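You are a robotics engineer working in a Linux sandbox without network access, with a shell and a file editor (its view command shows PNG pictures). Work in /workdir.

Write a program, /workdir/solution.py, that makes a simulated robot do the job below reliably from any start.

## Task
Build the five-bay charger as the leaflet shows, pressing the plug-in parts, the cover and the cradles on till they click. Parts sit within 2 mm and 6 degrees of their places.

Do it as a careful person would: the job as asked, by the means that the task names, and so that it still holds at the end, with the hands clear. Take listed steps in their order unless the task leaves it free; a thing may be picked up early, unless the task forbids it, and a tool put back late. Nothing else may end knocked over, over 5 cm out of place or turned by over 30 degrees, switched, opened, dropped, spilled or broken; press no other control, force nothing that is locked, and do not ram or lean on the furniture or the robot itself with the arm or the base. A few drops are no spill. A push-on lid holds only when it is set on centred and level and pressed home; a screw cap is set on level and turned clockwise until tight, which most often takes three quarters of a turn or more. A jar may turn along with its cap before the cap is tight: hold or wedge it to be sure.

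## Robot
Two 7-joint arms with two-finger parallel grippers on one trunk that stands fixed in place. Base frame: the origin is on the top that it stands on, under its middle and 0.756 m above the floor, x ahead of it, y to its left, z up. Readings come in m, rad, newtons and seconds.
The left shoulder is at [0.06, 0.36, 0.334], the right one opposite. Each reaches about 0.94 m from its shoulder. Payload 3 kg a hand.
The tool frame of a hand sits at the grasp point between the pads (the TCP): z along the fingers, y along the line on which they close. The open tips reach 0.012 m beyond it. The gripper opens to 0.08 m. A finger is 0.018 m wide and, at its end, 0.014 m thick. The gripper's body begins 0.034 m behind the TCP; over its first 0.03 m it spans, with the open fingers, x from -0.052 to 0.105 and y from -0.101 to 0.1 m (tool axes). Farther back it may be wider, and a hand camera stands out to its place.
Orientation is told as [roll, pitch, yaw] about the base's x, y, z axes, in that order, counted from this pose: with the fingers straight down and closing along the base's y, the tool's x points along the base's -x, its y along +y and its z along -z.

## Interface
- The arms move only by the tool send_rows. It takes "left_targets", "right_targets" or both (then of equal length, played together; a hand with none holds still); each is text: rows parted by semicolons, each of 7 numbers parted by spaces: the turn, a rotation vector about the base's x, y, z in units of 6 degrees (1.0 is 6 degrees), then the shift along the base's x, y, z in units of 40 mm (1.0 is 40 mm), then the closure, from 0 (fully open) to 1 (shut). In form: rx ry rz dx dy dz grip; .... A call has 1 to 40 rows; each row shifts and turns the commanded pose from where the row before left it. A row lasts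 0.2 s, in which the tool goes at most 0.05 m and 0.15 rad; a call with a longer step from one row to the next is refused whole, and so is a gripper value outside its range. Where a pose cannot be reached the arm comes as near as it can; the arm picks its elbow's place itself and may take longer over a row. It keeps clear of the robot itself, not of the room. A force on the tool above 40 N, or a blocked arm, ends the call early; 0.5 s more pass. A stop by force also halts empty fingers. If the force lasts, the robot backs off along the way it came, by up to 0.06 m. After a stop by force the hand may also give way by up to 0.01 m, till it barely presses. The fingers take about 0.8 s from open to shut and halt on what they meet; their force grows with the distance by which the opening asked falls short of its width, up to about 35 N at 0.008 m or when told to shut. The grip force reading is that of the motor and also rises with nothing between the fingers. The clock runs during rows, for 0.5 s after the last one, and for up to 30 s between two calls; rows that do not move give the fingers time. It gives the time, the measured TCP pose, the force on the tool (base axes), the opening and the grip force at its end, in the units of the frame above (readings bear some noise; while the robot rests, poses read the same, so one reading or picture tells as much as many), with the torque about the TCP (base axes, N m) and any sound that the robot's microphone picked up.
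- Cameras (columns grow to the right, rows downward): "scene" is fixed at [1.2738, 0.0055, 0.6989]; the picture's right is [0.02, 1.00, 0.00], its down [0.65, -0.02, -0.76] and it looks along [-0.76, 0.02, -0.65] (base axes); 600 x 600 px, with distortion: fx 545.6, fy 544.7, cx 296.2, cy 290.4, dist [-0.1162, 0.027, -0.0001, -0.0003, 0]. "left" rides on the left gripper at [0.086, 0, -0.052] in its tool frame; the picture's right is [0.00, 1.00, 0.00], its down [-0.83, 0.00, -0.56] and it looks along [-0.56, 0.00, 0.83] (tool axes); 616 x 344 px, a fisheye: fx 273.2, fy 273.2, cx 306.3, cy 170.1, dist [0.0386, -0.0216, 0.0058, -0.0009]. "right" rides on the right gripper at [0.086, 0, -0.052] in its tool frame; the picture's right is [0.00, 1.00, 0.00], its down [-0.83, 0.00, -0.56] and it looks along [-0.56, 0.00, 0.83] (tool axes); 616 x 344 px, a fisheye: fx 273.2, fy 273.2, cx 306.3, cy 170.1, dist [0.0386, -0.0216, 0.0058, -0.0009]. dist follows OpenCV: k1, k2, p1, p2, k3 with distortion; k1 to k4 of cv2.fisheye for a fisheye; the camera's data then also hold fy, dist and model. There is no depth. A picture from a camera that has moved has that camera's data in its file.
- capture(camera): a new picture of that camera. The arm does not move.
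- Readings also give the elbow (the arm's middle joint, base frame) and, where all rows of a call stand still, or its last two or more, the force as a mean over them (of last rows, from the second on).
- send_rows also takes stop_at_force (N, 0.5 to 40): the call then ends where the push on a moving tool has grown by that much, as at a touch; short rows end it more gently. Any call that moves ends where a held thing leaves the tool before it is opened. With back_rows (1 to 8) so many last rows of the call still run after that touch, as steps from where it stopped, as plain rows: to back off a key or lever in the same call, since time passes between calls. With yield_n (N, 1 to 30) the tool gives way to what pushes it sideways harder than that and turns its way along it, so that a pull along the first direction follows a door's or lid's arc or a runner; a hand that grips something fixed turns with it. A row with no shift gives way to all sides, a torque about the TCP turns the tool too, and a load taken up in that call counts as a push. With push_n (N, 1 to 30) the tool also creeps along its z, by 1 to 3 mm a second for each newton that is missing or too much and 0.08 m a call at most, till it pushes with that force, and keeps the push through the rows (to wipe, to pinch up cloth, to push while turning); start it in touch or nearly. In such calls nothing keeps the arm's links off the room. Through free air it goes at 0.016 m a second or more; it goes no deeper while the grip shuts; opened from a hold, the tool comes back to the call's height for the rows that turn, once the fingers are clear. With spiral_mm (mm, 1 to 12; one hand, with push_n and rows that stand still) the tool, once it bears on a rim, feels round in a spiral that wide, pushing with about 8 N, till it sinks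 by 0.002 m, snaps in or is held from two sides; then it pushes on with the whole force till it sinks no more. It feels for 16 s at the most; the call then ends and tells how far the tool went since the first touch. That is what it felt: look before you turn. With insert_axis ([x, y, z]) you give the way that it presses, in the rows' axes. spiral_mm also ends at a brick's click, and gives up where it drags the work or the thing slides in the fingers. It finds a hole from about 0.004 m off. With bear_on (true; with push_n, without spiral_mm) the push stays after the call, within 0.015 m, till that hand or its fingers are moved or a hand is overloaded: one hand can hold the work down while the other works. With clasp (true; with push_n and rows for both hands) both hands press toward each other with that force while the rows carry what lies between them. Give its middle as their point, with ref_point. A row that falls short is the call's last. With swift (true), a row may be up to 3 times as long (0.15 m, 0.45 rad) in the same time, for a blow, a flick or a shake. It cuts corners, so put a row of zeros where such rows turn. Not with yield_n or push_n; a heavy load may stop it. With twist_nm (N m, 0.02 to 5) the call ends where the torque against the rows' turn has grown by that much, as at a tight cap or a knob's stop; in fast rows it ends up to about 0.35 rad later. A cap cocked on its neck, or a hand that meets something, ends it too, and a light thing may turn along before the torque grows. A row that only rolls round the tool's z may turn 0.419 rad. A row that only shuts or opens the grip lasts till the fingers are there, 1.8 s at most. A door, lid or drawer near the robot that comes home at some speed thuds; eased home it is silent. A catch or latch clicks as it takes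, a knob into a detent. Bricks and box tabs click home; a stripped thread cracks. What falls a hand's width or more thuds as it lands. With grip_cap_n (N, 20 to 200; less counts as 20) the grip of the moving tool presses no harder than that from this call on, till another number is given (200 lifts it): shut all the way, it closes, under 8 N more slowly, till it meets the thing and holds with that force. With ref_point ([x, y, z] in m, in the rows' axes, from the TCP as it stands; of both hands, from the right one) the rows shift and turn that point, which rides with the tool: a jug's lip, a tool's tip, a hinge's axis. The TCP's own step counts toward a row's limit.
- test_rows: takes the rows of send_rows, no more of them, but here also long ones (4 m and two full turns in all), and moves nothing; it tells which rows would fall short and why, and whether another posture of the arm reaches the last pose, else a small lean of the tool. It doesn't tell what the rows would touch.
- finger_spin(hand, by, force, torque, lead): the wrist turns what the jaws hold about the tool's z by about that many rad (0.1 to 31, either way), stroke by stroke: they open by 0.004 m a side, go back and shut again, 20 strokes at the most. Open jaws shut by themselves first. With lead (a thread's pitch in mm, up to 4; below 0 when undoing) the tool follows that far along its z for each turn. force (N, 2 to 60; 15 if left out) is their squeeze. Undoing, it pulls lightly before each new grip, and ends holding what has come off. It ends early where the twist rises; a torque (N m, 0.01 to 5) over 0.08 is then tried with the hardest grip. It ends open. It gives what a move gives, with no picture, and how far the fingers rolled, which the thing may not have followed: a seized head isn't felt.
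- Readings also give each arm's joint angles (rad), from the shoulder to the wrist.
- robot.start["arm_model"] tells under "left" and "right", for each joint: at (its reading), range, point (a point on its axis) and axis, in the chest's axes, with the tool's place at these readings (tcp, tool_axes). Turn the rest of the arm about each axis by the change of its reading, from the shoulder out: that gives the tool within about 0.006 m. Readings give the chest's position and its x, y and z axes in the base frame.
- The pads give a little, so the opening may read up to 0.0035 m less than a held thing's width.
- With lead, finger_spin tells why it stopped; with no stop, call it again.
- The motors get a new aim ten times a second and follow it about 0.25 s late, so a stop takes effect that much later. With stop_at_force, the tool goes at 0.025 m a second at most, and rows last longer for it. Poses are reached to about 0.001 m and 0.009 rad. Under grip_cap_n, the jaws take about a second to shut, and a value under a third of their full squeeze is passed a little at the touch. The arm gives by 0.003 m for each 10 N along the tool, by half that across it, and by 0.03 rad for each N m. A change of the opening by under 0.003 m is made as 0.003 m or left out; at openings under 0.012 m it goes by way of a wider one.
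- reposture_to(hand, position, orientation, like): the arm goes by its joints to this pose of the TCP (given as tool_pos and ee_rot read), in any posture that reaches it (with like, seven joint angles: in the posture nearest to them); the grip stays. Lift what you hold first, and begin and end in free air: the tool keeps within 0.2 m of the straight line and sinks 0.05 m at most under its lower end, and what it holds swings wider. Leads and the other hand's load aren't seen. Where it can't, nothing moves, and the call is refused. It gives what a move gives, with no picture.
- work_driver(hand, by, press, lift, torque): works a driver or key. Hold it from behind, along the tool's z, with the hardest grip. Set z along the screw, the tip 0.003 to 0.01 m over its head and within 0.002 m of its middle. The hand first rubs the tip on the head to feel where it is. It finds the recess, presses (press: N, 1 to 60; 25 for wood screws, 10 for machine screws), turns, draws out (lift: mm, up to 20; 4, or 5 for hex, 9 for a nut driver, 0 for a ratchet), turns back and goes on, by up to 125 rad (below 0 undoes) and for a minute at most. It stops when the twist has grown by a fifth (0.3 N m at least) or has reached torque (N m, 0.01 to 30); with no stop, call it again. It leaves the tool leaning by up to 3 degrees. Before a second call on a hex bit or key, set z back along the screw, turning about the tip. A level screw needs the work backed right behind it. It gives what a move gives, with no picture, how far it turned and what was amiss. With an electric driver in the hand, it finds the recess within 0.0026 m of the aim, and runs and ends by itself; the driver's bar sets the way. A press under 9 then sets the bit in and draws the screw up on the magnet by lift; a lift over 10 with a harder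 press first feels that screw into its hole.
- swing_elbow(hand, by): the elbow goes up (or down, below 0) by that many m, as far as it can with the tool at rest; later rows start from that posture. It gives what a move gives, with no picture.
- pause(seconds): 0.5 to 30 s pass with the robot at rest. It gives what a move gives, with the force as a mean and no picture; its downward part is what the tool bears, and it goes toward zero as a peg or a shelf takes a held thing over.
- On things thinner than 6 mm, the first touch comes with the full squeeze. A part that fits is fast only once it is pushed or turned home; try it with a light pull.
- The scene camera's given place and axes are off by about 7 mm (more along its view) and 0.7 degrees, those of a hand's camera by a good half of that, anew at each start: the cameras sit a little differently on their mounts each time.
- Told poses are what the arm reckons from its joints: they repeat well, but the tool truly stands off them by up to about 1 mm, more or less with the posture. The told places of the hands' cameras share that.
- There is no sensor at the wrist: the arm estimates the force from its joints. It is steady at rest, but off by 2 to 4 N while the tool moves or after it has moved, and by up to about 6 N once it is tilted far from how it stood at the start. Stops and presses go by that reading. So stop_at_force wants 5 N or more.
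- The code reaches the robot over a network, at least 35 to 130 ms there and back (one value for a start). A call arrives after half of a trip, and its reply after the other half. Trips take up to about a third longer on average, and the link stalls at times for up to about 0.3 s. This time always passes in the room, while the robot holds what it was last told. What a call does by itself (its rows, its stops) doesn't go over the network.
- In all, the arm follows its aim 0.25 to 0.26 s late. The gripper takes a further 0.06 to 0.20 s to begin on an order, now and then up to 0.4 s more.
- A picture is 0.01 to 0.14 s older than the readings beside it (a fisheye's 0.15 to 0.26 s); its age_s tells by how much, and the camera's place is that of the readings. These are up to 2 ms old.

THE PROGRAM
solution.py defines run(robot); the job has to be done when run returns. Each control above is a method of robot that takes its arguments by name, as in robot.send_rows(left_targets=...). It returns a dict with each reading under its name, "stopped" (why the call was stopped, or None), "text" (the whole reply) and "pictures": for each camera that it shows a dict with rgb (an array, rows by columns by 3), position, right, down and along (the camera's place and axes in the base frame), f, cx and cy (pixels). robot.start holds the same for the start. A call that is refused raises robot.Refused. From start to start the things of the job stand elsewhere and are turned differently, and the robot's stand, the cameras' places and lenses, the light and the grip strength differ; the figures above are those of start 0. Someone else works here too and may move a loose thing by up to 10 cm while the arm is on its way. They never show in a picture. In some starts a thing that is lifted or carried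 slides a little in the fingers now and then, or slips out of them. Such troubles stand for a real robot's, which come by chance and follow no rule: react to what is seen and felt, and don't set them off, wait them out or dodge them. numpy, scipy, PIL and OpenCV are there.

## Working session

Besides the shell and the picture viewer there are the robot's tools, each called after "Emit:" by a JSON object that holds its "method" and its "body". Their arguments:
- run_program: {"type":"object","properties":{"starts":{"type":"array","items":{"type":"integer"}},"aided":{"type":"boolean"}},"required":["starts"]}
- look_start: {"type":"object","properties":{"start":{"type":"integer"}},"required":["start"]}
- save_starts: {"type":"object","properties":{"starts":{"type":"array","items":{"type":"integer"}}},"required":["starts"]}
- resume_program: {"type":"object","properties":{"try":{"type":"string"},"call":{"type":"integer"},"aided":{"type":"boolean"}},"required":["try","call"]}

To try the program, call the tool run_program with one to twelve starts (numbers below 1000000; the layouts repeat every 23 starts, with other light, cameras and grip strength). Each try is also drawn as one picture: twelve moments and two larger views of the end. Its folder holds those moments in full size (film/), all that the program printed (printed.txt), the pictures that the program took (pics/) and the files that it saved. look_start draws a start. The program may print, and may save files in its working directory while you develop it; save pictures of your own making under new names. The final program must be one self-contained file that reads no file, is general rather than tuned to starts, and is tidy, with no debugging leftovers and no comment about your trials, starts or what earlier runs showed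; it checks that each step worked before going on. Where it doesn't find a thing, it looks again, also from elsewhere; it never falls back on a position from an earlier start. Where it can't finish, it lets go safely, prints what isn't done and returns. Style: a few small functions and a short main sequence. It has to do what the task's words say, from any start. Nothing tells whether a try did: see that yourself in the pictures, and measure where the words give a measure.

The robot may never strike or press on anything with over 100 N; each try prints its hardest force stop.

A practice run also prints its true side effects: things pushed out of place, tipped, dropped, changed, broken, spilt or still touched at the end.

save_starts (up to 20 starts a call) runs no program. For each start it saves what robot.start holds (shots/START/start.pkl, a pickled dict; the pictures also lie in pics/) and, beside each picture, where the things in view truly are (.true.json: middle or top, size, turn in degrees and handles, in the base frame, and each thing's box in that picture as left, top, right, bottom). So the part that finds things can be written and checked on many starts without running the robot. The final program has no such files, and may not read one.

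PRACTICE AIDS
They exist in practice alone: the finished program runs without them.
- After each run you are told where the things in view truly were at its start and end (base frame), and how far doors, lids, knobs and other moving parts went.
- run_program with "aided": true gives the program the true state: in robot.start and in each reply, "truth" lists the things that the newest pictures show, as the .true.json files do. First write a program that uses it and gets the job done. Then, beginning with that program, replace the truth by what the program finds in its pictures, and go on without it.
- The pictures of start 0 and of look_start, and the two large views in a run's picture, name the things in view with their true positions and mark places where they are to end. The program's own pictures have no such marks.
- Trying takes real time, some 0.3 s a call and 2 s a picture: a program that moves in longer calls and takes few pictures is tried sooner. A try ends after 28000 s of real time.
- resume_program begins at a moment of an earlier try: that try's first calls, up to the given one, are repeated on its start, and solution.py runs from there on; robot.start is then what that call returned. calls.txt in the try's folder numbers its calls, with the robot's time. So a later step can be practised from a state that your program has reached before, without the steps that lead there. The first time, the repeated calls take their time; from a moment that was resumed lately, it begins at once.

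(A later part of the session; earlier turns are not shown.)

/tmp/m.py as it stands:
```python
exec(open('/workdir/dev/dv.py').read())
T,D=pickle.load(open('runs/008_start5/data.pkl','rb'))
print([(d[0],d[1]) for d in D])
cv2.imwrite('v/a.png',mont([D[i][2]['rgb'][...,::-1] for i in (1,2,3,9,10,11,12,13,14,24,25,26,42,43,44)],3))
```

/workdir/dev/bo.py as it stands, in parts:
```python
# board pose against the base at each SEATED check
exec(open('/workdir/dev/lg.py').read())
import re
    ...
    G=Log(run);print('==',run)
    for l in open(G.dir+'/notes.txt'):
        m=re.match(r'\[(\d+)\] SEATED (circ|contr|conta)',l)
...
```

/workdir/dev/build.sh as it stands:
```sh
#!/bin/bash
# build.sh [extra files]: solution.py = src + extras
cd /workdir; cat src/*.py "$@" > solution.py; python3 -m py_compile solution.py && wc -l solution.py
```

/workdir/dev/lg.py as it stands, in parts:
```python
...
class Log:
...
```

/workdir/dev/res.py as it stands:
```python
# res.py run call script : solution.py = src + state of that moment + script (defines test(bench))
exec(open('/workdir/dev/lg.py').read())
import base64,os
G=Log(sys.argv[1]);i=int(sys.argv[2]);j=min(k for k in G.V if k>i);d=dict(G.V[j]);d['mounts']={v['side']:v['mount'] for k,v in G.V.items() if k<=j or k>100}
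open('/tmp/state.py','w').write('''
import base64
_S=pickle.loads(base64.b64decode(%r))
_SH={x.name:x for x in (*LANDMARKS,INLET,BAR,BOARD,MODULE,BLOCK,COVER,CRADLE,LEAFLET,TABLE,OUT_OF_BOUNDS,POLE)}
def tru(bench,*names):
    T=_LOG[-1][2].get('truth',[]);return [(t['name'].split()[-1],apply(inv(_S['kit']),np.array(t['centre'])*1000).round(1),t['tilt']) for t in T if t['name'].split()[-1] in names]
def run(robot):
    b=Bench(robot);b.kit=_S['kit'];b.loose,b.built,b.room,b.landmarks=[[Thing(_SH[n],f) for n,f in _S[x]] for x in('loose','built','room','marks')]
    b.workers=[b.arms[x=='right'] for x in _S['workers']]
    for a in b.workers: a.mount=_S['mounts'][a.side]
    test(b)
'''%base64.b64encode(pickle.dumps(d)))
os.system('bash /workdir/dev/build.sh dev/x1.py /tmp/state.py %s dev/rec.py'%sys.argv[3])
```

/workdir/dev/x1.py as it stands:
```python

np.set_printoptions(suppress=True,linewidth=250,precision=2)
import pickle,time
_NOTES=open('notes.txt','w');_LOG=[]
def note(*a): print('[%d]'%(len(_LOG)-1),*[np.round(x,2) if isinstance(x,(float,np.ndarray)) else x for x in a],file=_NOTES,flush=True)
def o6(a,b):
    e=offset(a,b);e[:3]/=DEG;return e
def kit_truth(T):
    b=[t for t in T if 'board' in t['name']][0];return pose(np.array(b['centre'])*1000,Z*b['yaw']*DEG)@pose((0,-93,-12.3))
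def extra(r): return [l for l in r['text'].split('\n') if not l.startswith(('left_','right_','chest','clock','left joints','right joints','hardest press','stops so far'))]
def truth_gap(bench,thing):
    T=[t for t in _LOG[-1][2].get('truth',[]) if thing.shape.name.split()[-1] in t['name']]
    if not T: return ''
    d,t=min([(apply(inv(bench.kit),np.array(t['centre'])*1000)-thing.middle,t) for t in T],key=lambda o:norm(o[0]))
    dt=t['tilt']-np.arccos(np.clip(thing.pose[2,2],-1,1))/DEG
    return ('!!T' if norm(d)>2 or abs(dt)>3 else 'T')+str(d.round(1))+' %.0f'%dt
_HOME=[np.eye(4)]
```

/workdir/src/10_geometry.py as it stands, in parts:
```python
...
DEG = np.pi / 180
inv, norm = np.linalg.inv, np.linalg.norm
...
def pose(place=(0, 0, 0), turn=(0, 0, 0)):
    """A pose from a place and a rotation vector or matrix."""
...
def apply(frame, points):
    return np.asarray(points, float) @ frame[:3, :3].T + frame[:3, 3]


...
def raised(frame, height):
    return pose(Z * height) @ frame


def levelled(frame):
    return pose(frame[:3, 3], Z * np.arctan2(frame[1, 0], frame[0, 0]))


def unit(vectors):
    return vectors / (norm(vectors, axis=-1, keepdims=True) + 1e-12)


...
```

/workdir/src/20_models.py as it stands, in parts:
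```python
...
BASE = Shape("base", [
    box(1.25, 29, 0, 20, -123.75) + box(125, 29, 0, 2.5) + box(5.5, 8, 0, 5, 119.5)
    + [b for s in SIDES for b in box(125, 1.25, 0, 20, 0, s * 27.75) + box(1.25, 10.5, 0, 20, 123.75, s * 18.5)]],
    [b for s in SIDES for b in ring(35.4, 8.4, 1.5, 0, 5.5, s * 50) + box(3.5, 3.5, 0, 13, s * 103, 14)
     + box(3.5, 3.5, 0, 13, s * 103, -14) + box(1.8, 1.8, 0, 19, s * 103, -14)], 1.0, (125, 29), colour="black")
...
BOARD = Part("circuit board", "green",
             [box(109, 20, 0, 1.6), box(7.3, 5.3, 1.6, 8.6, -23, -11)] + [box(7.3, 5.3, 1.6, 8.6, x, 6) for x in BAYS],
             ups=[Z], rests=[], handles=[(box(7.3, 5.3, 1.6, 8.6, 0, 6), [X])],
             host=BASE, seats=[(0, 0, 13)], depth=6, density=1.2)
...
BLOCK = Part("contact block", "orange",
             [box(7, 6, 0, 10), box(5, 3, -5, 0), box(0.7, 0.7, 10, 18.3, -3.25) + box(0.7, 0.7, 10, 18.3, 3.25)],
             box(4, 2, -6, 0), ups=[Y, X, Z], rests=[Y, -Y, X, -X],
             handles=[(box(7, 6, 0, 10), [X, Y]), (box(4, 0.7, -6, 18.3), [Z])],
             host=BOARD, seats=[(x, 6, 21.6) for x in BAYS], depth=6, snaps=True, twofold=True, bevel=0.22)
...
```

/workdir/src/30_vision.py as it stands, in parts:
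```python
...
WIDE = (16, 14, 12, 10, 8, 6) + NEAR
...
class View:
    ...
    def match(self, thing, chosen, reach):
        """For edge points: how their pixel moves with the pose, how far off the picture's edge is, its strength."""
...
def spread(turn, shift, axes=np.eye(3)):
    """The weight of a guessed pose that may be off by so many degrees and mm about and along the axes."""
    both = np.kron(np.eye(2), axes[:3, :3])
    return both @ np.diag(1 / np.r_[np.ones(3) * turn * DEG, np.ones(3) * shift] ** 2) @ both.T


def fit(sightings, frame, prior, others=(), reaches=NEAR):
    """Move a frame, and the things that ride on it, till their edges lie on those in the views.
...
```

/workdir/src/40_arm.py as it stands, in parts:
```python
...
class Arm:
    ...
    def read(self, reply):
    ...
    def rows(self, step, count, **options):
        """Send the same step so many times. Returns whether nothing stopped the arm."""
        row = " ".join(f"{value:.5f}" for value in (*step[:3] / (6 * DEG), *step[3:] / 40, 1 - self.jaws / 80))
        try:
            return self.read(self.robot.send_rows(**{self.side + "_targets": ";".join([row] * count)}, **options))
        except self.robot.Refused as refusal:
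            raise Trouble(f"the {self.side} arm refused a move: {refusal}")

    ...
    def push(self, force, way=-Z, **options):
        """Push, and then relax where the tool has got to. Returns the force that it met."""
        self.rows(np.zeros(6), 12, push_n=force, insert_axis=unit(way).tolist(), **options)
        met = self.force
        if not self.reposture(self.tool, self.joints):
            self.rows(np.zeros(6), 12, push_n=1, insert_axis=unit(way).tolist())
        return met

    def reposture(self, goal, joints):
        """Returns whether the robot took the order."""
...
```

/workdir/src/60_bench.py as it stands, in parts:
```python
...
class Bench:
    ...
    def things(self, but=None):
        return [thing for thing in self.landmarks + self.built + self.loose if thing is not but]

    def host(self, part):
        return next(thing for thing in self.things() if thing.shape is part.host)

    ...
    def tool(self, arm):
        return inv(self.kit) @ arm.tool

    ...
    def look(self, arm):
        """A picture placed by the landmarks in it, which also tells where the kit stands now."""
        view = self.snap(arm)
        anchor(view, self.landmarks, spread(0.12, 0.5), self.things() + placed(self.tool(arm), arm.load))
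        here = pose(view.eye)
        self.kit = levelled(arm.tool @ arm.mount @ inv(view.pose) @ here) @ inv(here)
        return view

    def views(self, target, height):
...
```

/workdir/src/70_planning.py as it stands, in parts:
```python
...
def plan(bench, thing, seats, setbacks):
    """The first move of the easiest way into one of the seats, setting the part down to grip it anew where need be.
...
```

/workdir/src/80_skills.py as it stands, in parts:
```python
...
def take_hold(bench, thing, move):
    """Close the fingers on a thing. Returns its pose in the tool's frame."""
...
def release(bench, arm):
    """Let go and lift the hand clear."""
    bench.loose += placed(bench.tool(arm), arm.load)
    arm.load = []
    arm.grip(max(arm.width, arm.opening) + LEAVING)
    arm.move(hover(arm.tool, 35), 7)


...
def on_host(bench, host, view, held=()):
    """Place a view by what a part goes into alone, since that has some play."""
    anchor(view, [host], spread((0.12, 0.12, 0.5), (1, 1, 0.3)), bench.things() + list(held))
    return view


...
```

```bash
cd /workdir; cat > /tmp/s.py <<'EOF'

def measure(b,V=None):
    B=b.host(BLOCK);B.pose=BOARD.seats[0];V=[on_host(b,b.landmarks[0],v) for v in V or b.views(B.middle,150)]
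    f,_=fit([(v,B) for v in V],B.pose,spread(2,2) if len(V)>1 else spread((.2,.1,2),(1,2,.2)),b.things(),WIDE[4:]);e=o6(B.pose,f)
    print('rx%.1f ry%.1f x%.1f y-%+.1f y+%+.1f z%.1f;'%(e[0],e[1],e[3],e[4]-103*e[2]*DEG,e[4]+103*e[2]*DEG,e[5]),tru(b,'board','inlet'));return B,f
def test(b):
    B,f=measure(b);arm=b.workers[0]
    move=plan(b,B,[B.pose],0);move=move._replace(grasp=pose(X*46)@move.grasp);B.pose=levelled(f)
    take_hold(b,B,move);start=arm.tool
    for F,dn in ((10,.3),(16,.3),(22,.5),(30,.7)):
        met=arm.push(F,b.kit[:3,1]-Z*dn);print(F,o6(start,arm.tool),met,arm.reply.get('heard'));measure(b,[b.look(arm)])
        if [t for t in tru(b,'board') if t[2]==0]: break
    release(b,arm);measure(b)
EOF
python3 dev/res.py 016_start1 223 /tmp/s.py
```

```text
1457 solution.py
```

Emit:
{"method": "resume_program", "body": {"try": "016_start1", "call": 223, "aided": true}}

```text
start 1: the program ran to its end; ended at 390 s after 33 calls; force stops 0; side effects: none; picture: runs/018_start1/film.png
truly, at the start (base frame, m): power inlet middle [0.489, 0.076, 0.009], turned 60.0 degrees; ballast bar middle [0.366, 0.093, 0.007], turned 146.0 degrees; ballast bar middle [0.715, 0.38, 0.007], turned 107.0 degrees; charger circuit board middle [0.587, 0.172, 0.014], turned 33.0 degrees; contact block middle [0.838, 0.12, -0.001], turned 80.0 degrees; contact block middle [0.867, 0.163, 0.008], turned 57.0 degrees; contact block middle [0.822, 0.384, 0.008], turned -46.0 degrees; contact block middle [0.711, 0.266, 0.008], turned 85.0 degrees; contact block middle [0.844, 0.253, 0.008], turned -112.0 degrees; controller module middle [0.865, 0.338, 0.009], turned 51.0 degrees; charger cover middle [0.532, 0.235, 0.016], turned 33.0 degrees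; charger cradle middle [0.556, -0.043, 0.017], turned -68.0 degrees; charger cradle middle [0.443, -0.061, 0.017], turned 33.0 degrees; charger cradle middle [0.384, -0.172, 0.011], turned 100.0 degrees; charger cradle middle [0.457, 0.041, 0.017], turned 33.0 degrees; charger cradle middle [0.278, 0.036, 0.017], turned 1.0 degrees
truly, at the end (base frame, m): power inlet middle [0.737, 0.161, 0.014], turned 33.0 degrees; charger circuit board middle [0.637, 0.094, 0.021], turned 33.0 degrees; contact block middle [0.838, 0.12, -0.001], turned 80.0 degrees; contact block middle [0.867, 0.163, 0.008], turned 57.0 degrees; contact block middle [0.822, 0.384, 0.008], turned -46.0 degrees; contact block middle [0.711, 0.266, 0.008], turned 85.0 degrees; contact block middle [0.843, 0.253, 0.008], turned -112.0 degrees; controller module middle [0.624, 0.072, 0.027], turned 34.0 degrees; charger cover middle [0.532, 0.235, 0.016], turned 33.0 degrees; charger cradle middle [0.556, -0.043, 0.017], turned -68.0 degrees; charger cradle middle [0.443, -0.061, 0.017], turned 33.0 degrees; charger cradle middle [0.384, -0.172, 0.011], turned 99.0 degrees; charger cradle middle [0.457, 0.042, 0.017], turned 33.0 degrees; charger cradle middle [0.278, 0.036, 0.017], turned 1.0 degrees; charger base middle [0.637, 0.095, 0.012], turned 33.0 degrees; charger kit pallet middle [0.596, 0.157, 0.002], turned 33.0 degrees
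rx1.7 ry0.2 x-0.2 y-+0.5 y+-2.4 z0.1; [('inlet', array([120.7,  -0.4,  11.1]), 0), ('board', array([ 0.3, -1.2, 17.1]), 1)]
10 [-0.4  -0.33 -0.   -0.4   0.2  -0.1 ] [ 8.7 -6.4  0.5] None
rx0.2 ry0.1 x-0.5 y-+0.8 y+-2.0 z0.3; [('inlet', array([120.7,  -0.4,  12.1]), 0), ('board', array([-0.5, -0.7, 17.1]), 1)]
16 [-1.1  -1.04 -0.17 -1.1   1.1   1.2 ] [ 11.8 -11.8   0. ] None
rx-0.1 ry-0.0 x-0.3 y-+0.7 y+-1.6 z0.2; [('inlet', array([119.9,   0.2,  13.1]), 3), ('board', array([-0.5, -0.7, 19.1]), 2)]
22 [-2.04 -2.24 -0.28 -3.1   3.8   3.5 ] [ 11.3 -14.5   8.8] None
rx0.0 ry-0.0 x0.4 y-+0.1 y+-2.5 z0.0; [('inlet', array([120.4,   1. ,  16.1]), 10), ('board', array([-0.2,  1.5, 22.1]), 9)]
30 [-3.03 -3.67 -0.65 -5.9   8.1   4.5 ] [ 13.5 -18.5  17.6] None
rx-0.1 ry-0.0 x-0.7 y--1.8 y+-1.7 z0.1; [('inlet', array([120.1,   2.4,  19.1]), 16), ('board', array([-0.5,  2.9, 25.1]), 15)]
rx1.7 ry0.9 x-0.3 y-+0.6 y+-1.5 z1.5; [('inlet', array([119.9,   0.2,  11.1]), 0), ('board', array([-0.5, -0.7, 18.1]), 2)]
```

```bash
cd /workdir; sed -i '/^def test/,$d' /tmp/s.py; cp /tmp/s.py /tmp/m.py; cat >> /tmp/s.py <<'EOF'
def test(b):
    arm=b.workers[0];arm.jaws=0;start=arm.tool
    def m(t): print(t,o6(start,arm.tool),arm.force,arm.reply.get('heard'),end=' ');measure(b,[b.look(arm)])
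    m('down')
    arm.push(12,spiral_mm=3);m('spiral')
    way = 0.25 * unit((arm.pivots[0] - arm.tool[:3, 3]) * (1, 1, 0)) - Z
    for F in (12,16,20,25,30):
        arm.push(F,way);m((F,arm.clicked))
    arm.width=22;release(b,arm);measure(b)
EOF
python3 dev/res.py 016_start1 223 /tmp/s.py
```

```text
1458 solution.py
```

Emit:
{"method": "resume_program", "body": {"try": "016_start1", "call": 210, "aided": true}}

```text
start 1: the program ran to its end; ended at 368 s after 28 calls; force stops 0; side effects: none; picture: runs/019_start1/film.png
truly, at the start (base frame, m): power inlet middle [0.489, 0.076, 0.009], turned 60.0 degrees; ballast bar middle [0.366, 0.093, 0.007], turned 146.0 degrees; ballast bar middle [0.715, 0.38, 0.007], turned 107.0 degrees; charger circuit board middle [0.587, 0.172, 0.014], turned 33.0 degrees; contact block middle [0.838, 0.12, -0.001], turned 80.0 degrees; contact block middle [0.867, 0.163, 0.008], turned 57.0 degrees; contact block middle [0.822, 0.384, 0.008], turned -46.0 degrees; contact block middle [0.711, 0.266, 0.008], turned 85.0 degrees; contact block middle [0.844, 0.253, 0.008], turned -112.0 degrees; controller module middle [0.865, 0.338, 0.009], turned 51.0 degrees; charger cover middle [0.532, 0.235, 0.016], turned 33.0 degrees; charger cradle middle [0.556, -0.043, 0.017], turned -68.0 degrees; charger cradle middle [0.443, -0.061, 0.017], turned 33.0 degrees; charger cradle middle [0.384, -0.172, 0.011], turned 100.0 degrees; charger cradle middle [0.457, 0.041, 0.017], turned 33.0 degrees; charger cradle middle [0.278, 0.036, 0.017], turned 1.0 degrees
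truly, at the end (base frame, m): power inlet middle [0.739, 0.16, 0.014], turned 34.0 degrees; charger circuit board middle [0.639, 0.092, 0.02], turned 33.0 degrees; contact block middle [0.838, 0.12, -0.001], turned 80.0 degrees; contact block middle [0.867, 0.163, 0.008], turned 57.0 degrees; contact block middle [0.822, 0.384, 0.008], turned -46.0 degrees; contact block middle [0.711, 0.266, 0.008], turned 85.0 degrees; contact block middle [0.844, 0.253, 0.008], turned -112.0 degrees; controller module middle [0.626, 0.071, 0.025], turned 34.0 degrees; charger cover middle [0.532, 0.235, 0.016], turned 33.0 degrees; charger cradle middle [0.556, -0.043, 0.017], turned -68.0 degrees; charger cradle middle [0.443, -0.061, 0.017], turned 33.0 degrees; charger cradle middle [0.384, -0.172, 0.011], turned 99.0 degrees; charger cradle middle [0.457, 0.041, 0.017], turned 33.0 degrees; charger cradle middle [0.278, 0.036, 0.017], turned 1.0 degrees; charger base middle [0.638, 0.094, 0.012], turned 33.0 degrees; charger kit pallet middle [0.597, 0.157, 0.002], turned 33.0 degrees
down [0. 0. 0. 0. 0. 0.] [0.7 0.7 2.9] None rx0.2 ry0.1 x0.3 y-+0.6 y+-2.5 z0.3; [('inlet', array([121.5,  -0.9,  11.1]), 0), ('board', array([ 1.2, -1.8, 17.1]), 1)]
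spiral [ 0.4  -1.02  1.1  -1.1  -1.   -1.5 ] [0.7 1.1 2.1] None rx0.2 ry0.1 x-0.1 y-+0.5 y+-2.3 z0.3; [('inlet', array([120.1,  -1.2,  11.1]), 0), ('board', array([-0.2, -2.1, 17.1]), 1)]
(12, False) [ 0.22 -1.48  1.16 -0.8  -1.1  -1.6 ] [0.4 1.1 1.8] None rx0.2 ry0.1 x-0.1 y-+0.3 y+-2.4 z0.3; [('inlet', array([120.1,  -1.2,  11.1]), 0), ('board', array([-0.2, -2.1, 17.1]), 1)]
(16, False) [ 0.01 -1.89  1.09 -0.7  -1.2  -2.  ] [0.9 1.2 1.7] None rx0.2 ry0.1 x-0.3 y-+0.0 y+-2.4 z0.3; [('inlet', array([121. ,  -1.8,  11.1]), 0), ('board', array([ 0.6, -2.6, 17.1]), 1)]
(20, True) [-0.35 -2.39  1.14 -1.1  -1.1  -4.3 ] [0.9 1.  2.2] None rx0.2 ry0.0 x-0.3 y--0.2 y+-2.2 z0.3; [('inlet', array([120.1,  -1.2,  11.1]), 0), ('board', array([-0.8, -2.9, 17.1]), 1)]
(25, True) [-0.67 -2.94  1.09 -0.6  -1.2  -4.7 ] [1.6 0.6 1.1] None rx0.2 ry0.1 x-0.2 y--0.5 y+-2.3 z0.3; [('inlet', array([121. ,  -1.8,  11.1]), 0), ('board', array([ 0.1, -3.5, 17.1]), 1)]
(30, True) [-1.39 -3.73  1.11 -0.3  -1.2  -5.2 ] [0.7 1.3 1.7] None rx0.2 ry0.0 x-0.1 y--0.6 y+-2.1 z0.3; [('inlet', array([121. ,  -1.8,  11.1]), 0), ('board', array([ 0.1, -3.5, 17.1]), 1)]
rx1.5 ry0.2 x-0.1 y--0.3 y+-2.5 z0.0; [('inlet', array([121. ,  -1.8,  11.1]), 0), ('board', array([ 0.1, -3.5, 17.1]), 1)]
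```

```bash
cd /workdir; cp /tmp/m.py /tmp/s.py; cp /tmp/m.py dev/m_board.py; cat >> /tmp/s.py <<'EOF'
def test(b):
    arm=b.workers[0];arm.jaws=0;start=arm.tool
    def tilt(): return [t[2] for t in tru(b,'board')]
    def where(): return (b.kit[:3,:3].T@(arm.tool-start)[:3,3]).round(1)
    measure(b,[b.look(arm)])
    arm.rows(np.r_[0,0,0,0,0,-3.],1)
    for k in range(9):
        arm.rows(np.r_[0,0,0,0,0,-.7],1);print(where(),arm.force[2],tilt(),end='; ')
    print()
    for dx,dy in ((0,1.2),(0,.6),(.8,0),(-.8,0),(0,0),(0,-.6),(0,-1.2),(0,-2),(0,0)):
        arm.move(raised(arm.tool,5));t=tilt();print('up',t)
        if t!=[0]: break
        g=pose(b.kit[:3,:3]@(dx,dy,0))@start;arm.move(g,4)
        arm.move(raised(arm.tool,-11),.8,stop_at_force=10);print((dx,dy),where(),arm.force,tilt(),end=' ')
    measure(b,[b.look(arm)])
EOF
python3 dev/res.py 016_start1 223 /tmp/s.py
```

```text
1464 solution.py
```

Emit:
{"method": "resume_program", "body": {"try": "016_start1", "call": 209, "aided": true}}

```text
start 1: the program ran to its end; ended at 342 s after 16 calls; force stops 0; side effects: ch chip is still touched; picture: runs/020_start1/film.png
truly, at the start (base frame, m): power inlet middle [0.489, 0.076, 0.009], turned 60.0 degrees; ballast bar middle [0.366, 0.093, 0.007], turned 146.0 degrees; ballast bar middle [0.715, 0.38, 0.007], turned 107.0 degrees; charger circuit board middle [0.587, 0.172, 0.014], turned 33.0 degrees; contact block middle [0.838, 0.12, -0.001], turned 80.0 degrees; contact block middle [0.867, 0.163, 0.008], turned 57.0 degrees; contact block middle [0.822, 0.384, 0.008], turned -46.0 degrees; contact block middle [0.711, 0.266, 0.008], turned 85.0 degrees; contact block middle [0.844, 0.253, 0.008], turned -112.0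 degrees; controller module middle [0.865, 0.338, 0.009], turned 51.0 degrees; charger cover middle [0.532, 0.235, 0.016], turned 33.0 degrees; charger cradle middle [0.556, -0.043, 0.017], turned -68.0 degrees; charger cradle middle [0.443, -0.061, 0.017], turned 33.0 degrees; charger cradle middle [0.384, -0.172, 0.011], turned 100.0 degrees; charger cradle middle [0.457, 0.041, 0.017], turned 33.0 degrees; charger cradle middle [0.278, 0.036, 0.017], turned 1.0 degrees
truly, at the end (base frame, m): power inlet middle [0.739, 0.16, 0.014], turned 33.0 degrees; ballast bar middle [0.597, 0.067, 0.01], turned -147.0 degrees; charger circuit board middle [0.638, 0.094, 0.023], turned 33.0 degrees; contact block middle [0.838, 0.12, -0.001], turned 80.0 degrees; contact block middle [0.867, 0.163, 0.008], turned 57.0 degrees; contact block middle [0.822, 0.384, 0.008], turned -46.0 degrees; contact block middle [0.711, 0.266, 0.008], turned 85.0 degrees; contact block middle [0.844, 0.253, 0.008], turned -112.0 degrees; controller module middle [0.625, 0.073, 0.034], turned 33.0 degrees; charger cover middle [0.532, 0.235, 0.016], turned 33.0 degrees; charger cradle middle [0.556, -0.043, 0.017], turned -68.0 degrees; charger cradle middle [0.443, -0.061, 0.017], turned 33.0 degrees; charger cradle middle [0.384, -0.172, 0.011], turned 99.0 degrees; charger cradle middle [0.457, 0.041, 0.017], turned 33.0 degrees; charger cradle middle [0.278, 0.036, 0.017], turned 1.0 degrees; charger base middle [0.638, 0.094, 0.012], turned 33.0 degrees
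rx-0.0 ry0.0 x0.1 y--0.2 y+-0.5 z0.2; [('inlet', array([121.8,  -2.3,  11.1]), 0), ('board', array([ 0.6, -2.6, 17.1]), 0)]
[ 0.2 -0.1 -2.3] 4.6 [0]; [ 0.  -0.1 -3.3] 5.6 [0]; [ 0.  -0.1 -3.3] 5.5 [0]; [ 0.  -0.1 -3.5] 6.6 [0]; [ 0.  -0.1 -3.7] 7.9 [0]; [ 0.  -0.1 -3.7] 7.9 [0]; [ 0.1 -0.4 -4.4] 9.4 [0]; [ 0.  -0.4 -4.4] 10.2 [0]; [ 0.1 -0.4 -4.5] 12.1 [0]; 
up [0]
(0, 1.2) [-0.1  0.6 -4.1] [ 0.6 -0.7  2. ] [0] up [2]
rx-0.0 ry-0.1 x0.4 y-+1.4 y++0.0 z0.1; [('inlet', array([121. ,  -1.8,  11.1]), 0), ('board', array([ 0.3, -1.2, 20.1]), 2)]
```

```bash
cd /workdir; cat > dev/bias.py <<'EOF'
exec(open('/workdir/dev/lg.py').read())
import re
R=[]
for run in sys.argv[1:]:
    G=Log(run)
    for l in open(G.dir+'/notes.txt'):
        m=re.match(r'\[(\d+)\] line \[(.*?)\]',l)
        if m: li,lm=int(m[1]),np.array(m[2].split(),float)
        m=re.match(r'\[(\d+)\] down \[(.*?)\]',l)
        if m:
            i=int(m[1]);e=np.array(m[2].split(),float);d=G.V[li];part=SH[d['load'][0][0]];K=d['kit'];n=part.name.split()[-1]
            if part.host is BASE: continue
            T=lambda j,n:[apply(inv(K),np.array(t['centre'])*1000) for t in G.L[j][2].get('truth',[]) if n in t['name']]
            out=[]
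            for j in (li,i):
                H=T(j,part.host.name.split()[-1]);tl=inv(K)@d['tool'];P=T(j,n)
                if not H or not P: break
                p=min(P,key=lambda p:norm(p-tl[:3,3]))-H[0];s=min(part.seats,key=lambda s:abs(s[0,3]-p[0]));out.append((p-s[:3,3])[:2])
            if len(out)<2 or abs(out[0]).max()>5: continue
            A=unit(tl[:2,:2].T);R.append((n,s[0,3],e[5],*(A@(out[0]-lm[3:5])),*(A@out[1]),*(A@(K[:2,:2].T@e[3:5])),*out[1],e[2],np.arccos(-tl[2,2]*.9999)/DEG,li==i-1))
pickle.dump(R,open('/tmp/bias.pkl','wb'))
for n in ('module','block','cradle'):
    a=np.array([r[1:] for r in R if r[0]==n and r[-1]],float);print(n,len(a),'vision err(tool)',a[:,2:4].mean(0),a[:,2:4].std(0),'true at stop(tool)',a[:,4:6].mean(0),a[:,4:6].std(0),'believed',a[:,6:8].mean(0),a[:,6:8].std(0),'kit',a[:,8:10].mean(0))
    a=a[np.argsort(a[:,1])]
    print(' '.join('%.1f(%.1f,%.1f)'%(r[1],r[6],r[7]) for r in a).replace('0.','.'))
EOF
python3 dev/bias.py $(cd runs; ls -d 01[356]_*)
```

```text
module 16 vision err(tool) [-0.31  0.1 ] [0.96 0.84] true at stop(tool) [-0.21  0.21] [0.54 0.38] believed [-0.36 -0.04] [0.37 0.43] kit [0.25 0.07]
3.1(-1.1,.3) 3.2(-.6,-.3) 3.5(-.4,.1) 3.8(-.5,.2) 3.9(-.1,.0) 4.0(-.5,-.3) 4.2(-.0,.4) 4.2(.1,-1.1) 4.4(.1,.2) 4.5(-.0,.1) 4.7(-.6,.9) 4.8(-.6,-.2) 4.9(-.3,-.4) 5.1(.1,-.4) 5.2(-.3,-.3) 5.6(-1.0,.1)
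block 78 vision err(tool) [-0.19 -0.24] [0.96 0.91] true at stop(tool) [-0.01 -0.25] [0.73 0.64] believed [ 0.02 -0.2 ] [0.5  0.47] kit [ 0.24 -0.31]
.7(.3,-.4) .8(.1,.4) .9(.7,.1) 1.0(.1,-.3) 1.0(-.9,-.1) 1.1(.3,-.7) 1.1(.5,-.4) 1.1(.6,-.0) 1.2(-.3,.8) 1.2(.2,-.3) 1.2(-.4,-.7) 1.3(.8,.3) 1.3(.4,-.4) 1.3(.0,-.1) 1.3(-.3,-.1) 1.3(.3,-.4) 1.3(-1.1,.2) 1.4(.0,-.1) 1.4(-.4,.3) 1.5(-.2,.9) 1.5(-.3,-.6) 1.5(.2,-.4) 1.5(.0,-.8) 1.5(-.2,-.5) 1.5(.7,-.5) 1.5(-.1,.5) 1.5(-.6,-.9) 1.5(-.6,-.0) 1.6(.7,-.3) 1.6(.3,-.3) 1.6(.1,-.6) 1.6(-1.0,.3) 1.6(.0,-.2) 1.6(.4,-.1) 1.6(.1,-.1) 1.6(.3,-.5) 1.7(.9,-.1) 1.8(.1,-.6) 1.8(-.2,-.3) 1.8(.9,-.3) 1.8(.1,.1) 1.8(-.5,.3) 1.8(-.2,-.5) 1.9(-.5,-.3) 1.9(-.1,-.9) 2.0(.7,-.1) 2.0(-1.1,-.0) 2.1(-.0,-.3) 2.1(.1,-.3) 2.1(.1,-.6) 2.5(.5,.7) 2.7(-.4,-.6) 3.3(-.4,-.3) 3.4(.2,.4) 3.4(-.1,-.9) 3.5(.3,-1.3) 3.7(.3,-.1) 3.7(-.4,.6) 3.8(.1,-.9) 3.8(.0,-1.1) 3.9(-.1,-.3) 3.9(1.1,.9) 3.9(.3,.7) 4.0(-.5,-.1) 4.0(.0,-.6) 4.0(.5,.1) 4.1(.8,.3) 4.3(-.1,-.9) 4.4(-.4,-.2) 4.5(-.6,.2) 4.5(-.7,.0) 4.5(-.7,-.4) 4.6(-.1,-1.2) 4.8(-.5,.0) 4.9(-.4,-.1) 4.9(.4,.0) 5.2(.7,-.1) 5.5(1.1,-.5)
cradle 79 vision err(tool) [-0.2  0.1] [0.86 0.85] true at stop(tool) [-0.24  0.02] [0.5  0.59] believed [-0.03  0.09] [0.42 0.52] kit [ 0.18 -0.22]
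.5(-.2,.4) 1.0(-.6,.6) 1.2(-.2,-.7) 1.4(-.4,.5) 1.4(-.1,.4) 1.5(.3,.4) 1.5(.5,.5) 1.6(-.3,.9) 1.6(-.5,-.2) 1.6(-.4,-.6) 1.6(-.3,.5) 1.7(-.3,.0) 1.7(-.2,-.0) 1.7(-.3,.0) 1.7(.1,.9) 1.8(.1,-.4) 1.8(-.2,.5) 1.8(1.0,.2) 1.8(.1,-.2) 1.8(.6,.2) 1.9(.2,.7) 1.9(.8,.4) 1.9(-.2,.1) 1.9(.8,.7) 1.9(.2,-.4) 2.0(.3,-.2) 2.0(-.3,-.7) 2.1(.4,.0) 2.1(.3,.8) 2.1(.4,-.3) 2.2(.3,.8) 2.2(.2,-.8) 2.2(.2,-.6) 2.2(.0,-.2) 2.2(-.4,.0) 2.3(-.0,-.2) 2.3(-.1,.3) 2.4(.4,.7) 2.4(.4,-.5) 2.4(-.1,.0) 2.4(.6,.1) 2.5(-.8,-.1) 2.5(-.5,-.3) 2.5(.5,.8) 2.5(.1,-.2) 2.6(-.1,.4) 2.6(-.3,.2) 2.7(-.0,.7) 2.9(-.3,.4) 3.3(.1,.6) 4.2(.2,.6) 4.4(-.7,-.1) 4.5(-.5,.3) 4.5(-.2,-.2) 4.5(.0,.1) 4.6(.4,.2) 4.6(.3,-.6) 4.7(-.5,-.0) 4.7(.7,-.4) 4.8(-.7,.2) 4.8(-.2,1.2) 4.8(-.7,.4) 4.9(-.8,.1) 5.0(.3,-.7) 5.0(-.9,.2) 5.1(-.3,.6) 5.1(-.3,-.8) 5.1(.4,-.4) 5.2(-.4,-1.3) 5.3(-.1,.2) 5.3(-.1,-1.0) 5.4(-.9,-.3) 5.5(.7,.6) 5.5(.3,.8) 5.6(-.3,-1.1) 5.7(-.3,.2) 5.7(-.2,.6) 5.9(.1,.0) 5.9(.2,.4)
```

```bash
cd /workdir; cp dev/m_board.py /tmp/s.py; cat >> /tmp/s.py <<'EOF'
def test(b):
    B,f=measure(b);arm=b.workers[0]
    move=plan(b,B,[B.pose],0);move=move._replace(grasp=pose(X*46)@move.grasp);B.pose=levelled(f)
    take_hold(b,B,move);start=arm.tool;Yk=b.kit[:3,1]
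    def where(): return (b.kit[:3,:3].T@(arm.tool-start)[:3,3]).round(1)
    for d in (3,4,5):
        r=Yk*d/5/40;rows=['0 0 0 0 0 0 1']*6+['0 0 0 %.5f %.5f 0 1'%(r[0],r[1])]*5+['0 0 0 0 0 0 1']*10
        arm.read(b.robot.send_rows(left_targets=';'.join(rows),push_n=26,insert_axis=[0,0,-1]))
        print(d,where(),b.kit[:3,:3].T@arm.force,arm.reply['stopped'],[t[2] for t in tru(b,'board','inlet')]);arm.reposture(arm.tool,arm.joints);measure(b,[b.look(arm)])
        if [t for t in tru(b,'board') if t[2]==0]: break
    release(b,arm);measure(b)
EOF
python3 dev/res.py 016_start1 223 /tmp/s.py
```

```text
1460 solution.py
```

Emit:
{"method": "resume_program", "body": {"try": "016_start1", "call": 223, "aided": true}}

```text
start 1: the program ran to its end; ended at 390 s after 30 calls; force stops 0; side effects: none; picture: runs/021_start1/film.png
truly, at the start (base frame, m): power inlet middle [0.489, 0.076, 0.009], turned 60.0 degrees; ballast bar middle [0.366, 0.093, 0.007], turned 146.0 degrees; ballast bar middle [0.715, 0.38, 0.007], turned 107.0 degrees; charger circuit board middle [0.587, 0.172, 0.014], turned 33.0 degrees; contact block middle [0.838, 0.12, -0.001], turned 80.0 degrees; contact block middle [0.867, 0.163, 0.008], turned 57.0 degrees; contact block middle [0.822, 0.384, 0.008], turned -46.0 degrees; contact block middle [0.711, 0.266, 0.008], turned 85.0 degrees; contact block middle [0.844, 0.253, 0.008], turned -112.0 degrees; controller module middle [0.865, 0.338, 0.009], turned 51.0 degrees; charger cover middle [0.532, 0.235, 0.016], turned 33.0 degrees; charger cradle middle [0.556, -0.043, 0.017], turned -68.0 degrees; charger cradle middle [0.443, -0.061, 0.017], turned 33.0 degrees; charger cradle middle [0.384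, -0.172, 0.011], turned 100.0 degrees; charger cradle middle [0.457, 0.041, 0.017], turned 33.0 degrees; charger cradle middle [0.278, 0.036, 0.017], turned 1.0 degrees
truly, at the end (base frame, m): power inlet middle [0.74, 0.16, 0.014], turned 33.0 degrees; charger circuit board middle [0.64, 0.093, 0.02], turned 33.0 degrees; contact block middle [0.838, 0.12, -0.001], turned 80.0 degrees; contact block middle [0.868, 0.163, 0.008], turned 57.0 degrees; contact block middle [0.822, 0.384, 0.008], turned -46.0 degrees; contact block middle [0.711, 0.266, 0.008], turned 85.0 degrees; contact block middle [0.844, 0.253, 0.008], turned -112.0 degrees; controller module middle [0.626, 0.071, 0.025], turned 34.0 degrees; charger cover middle [0.532, 0.235, 0.016], turned 33.0 degrees; charger cradle middle [0.556, -0.043, 0.017], turned -68.0 degrees; charger cradle middle [0.444, -0.061, 0.017], turned 33.0 degrees; charger cradle middle [0.384, -0.172, 0.011], turned 99.0 degrees; charger cradle middle [0.457, 0.041, 0.017], turned 33.0 degrees; charger cradle middle [0.278, 0.036, 0.017], turned 1.0 degrees; charger base middle [0.638, 0.094, 0.012], turned 33.0 degrees; charger kit pallet middle [0.597, 0.157, 0.002], turned 33.0 degrees
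rx1.7 ry0.2 x-0.2 y-+0.6 y+-2.4 z0.2; [('inlet', array([120.7,  -0.4,  11.1]), 0), ('board', array([ 0.3, -1.2, 17.1]), 1)]
3 [ 1.  -1.6 -1.3] [-4.08  1.26 27.2 ] None [0, 1]
rx0.1 ry0.1 x0.0 y-+0.4 y+-2.7 z0.1; [('inlet', array([121.8,  -2.3,  11.1]), 0), ('board', array([ 1.4, -3.2, 17.1]), 1)]
4 [ 1.1 -1.8 -1.4] [-5.36  2.23 26.1 ] None [0, 1]
rx0.2 ry0.1 x0.1 y-+0.1 y+-2.6 z0.2; [('inlet', array([121.8,  -2.3,  11.1]), 0), ('board', array([ 1.4, -3.2, 17.1]), 1)]
5 [ 1.3 -1.7 -1.5] [-4.24 -0.79 26.2 ] None [0, 1]
rx0.2 ry0.1 x0.2 y--0.0 y+-2.6 z0.2; [('inlet', array([121.8,  -2.3,  11.1]), 0), ('board', array([ 1.4, -3.2, 17.1]), 1)]
rx1.6 ry0.2 x0.3 y--0.3 y+-2.5 z0.1; [('inlet', array([121.8,  -2.3,  11.1]), 0), ('board', array([ 1.4, -3.2, 17.1]), 1)]
```

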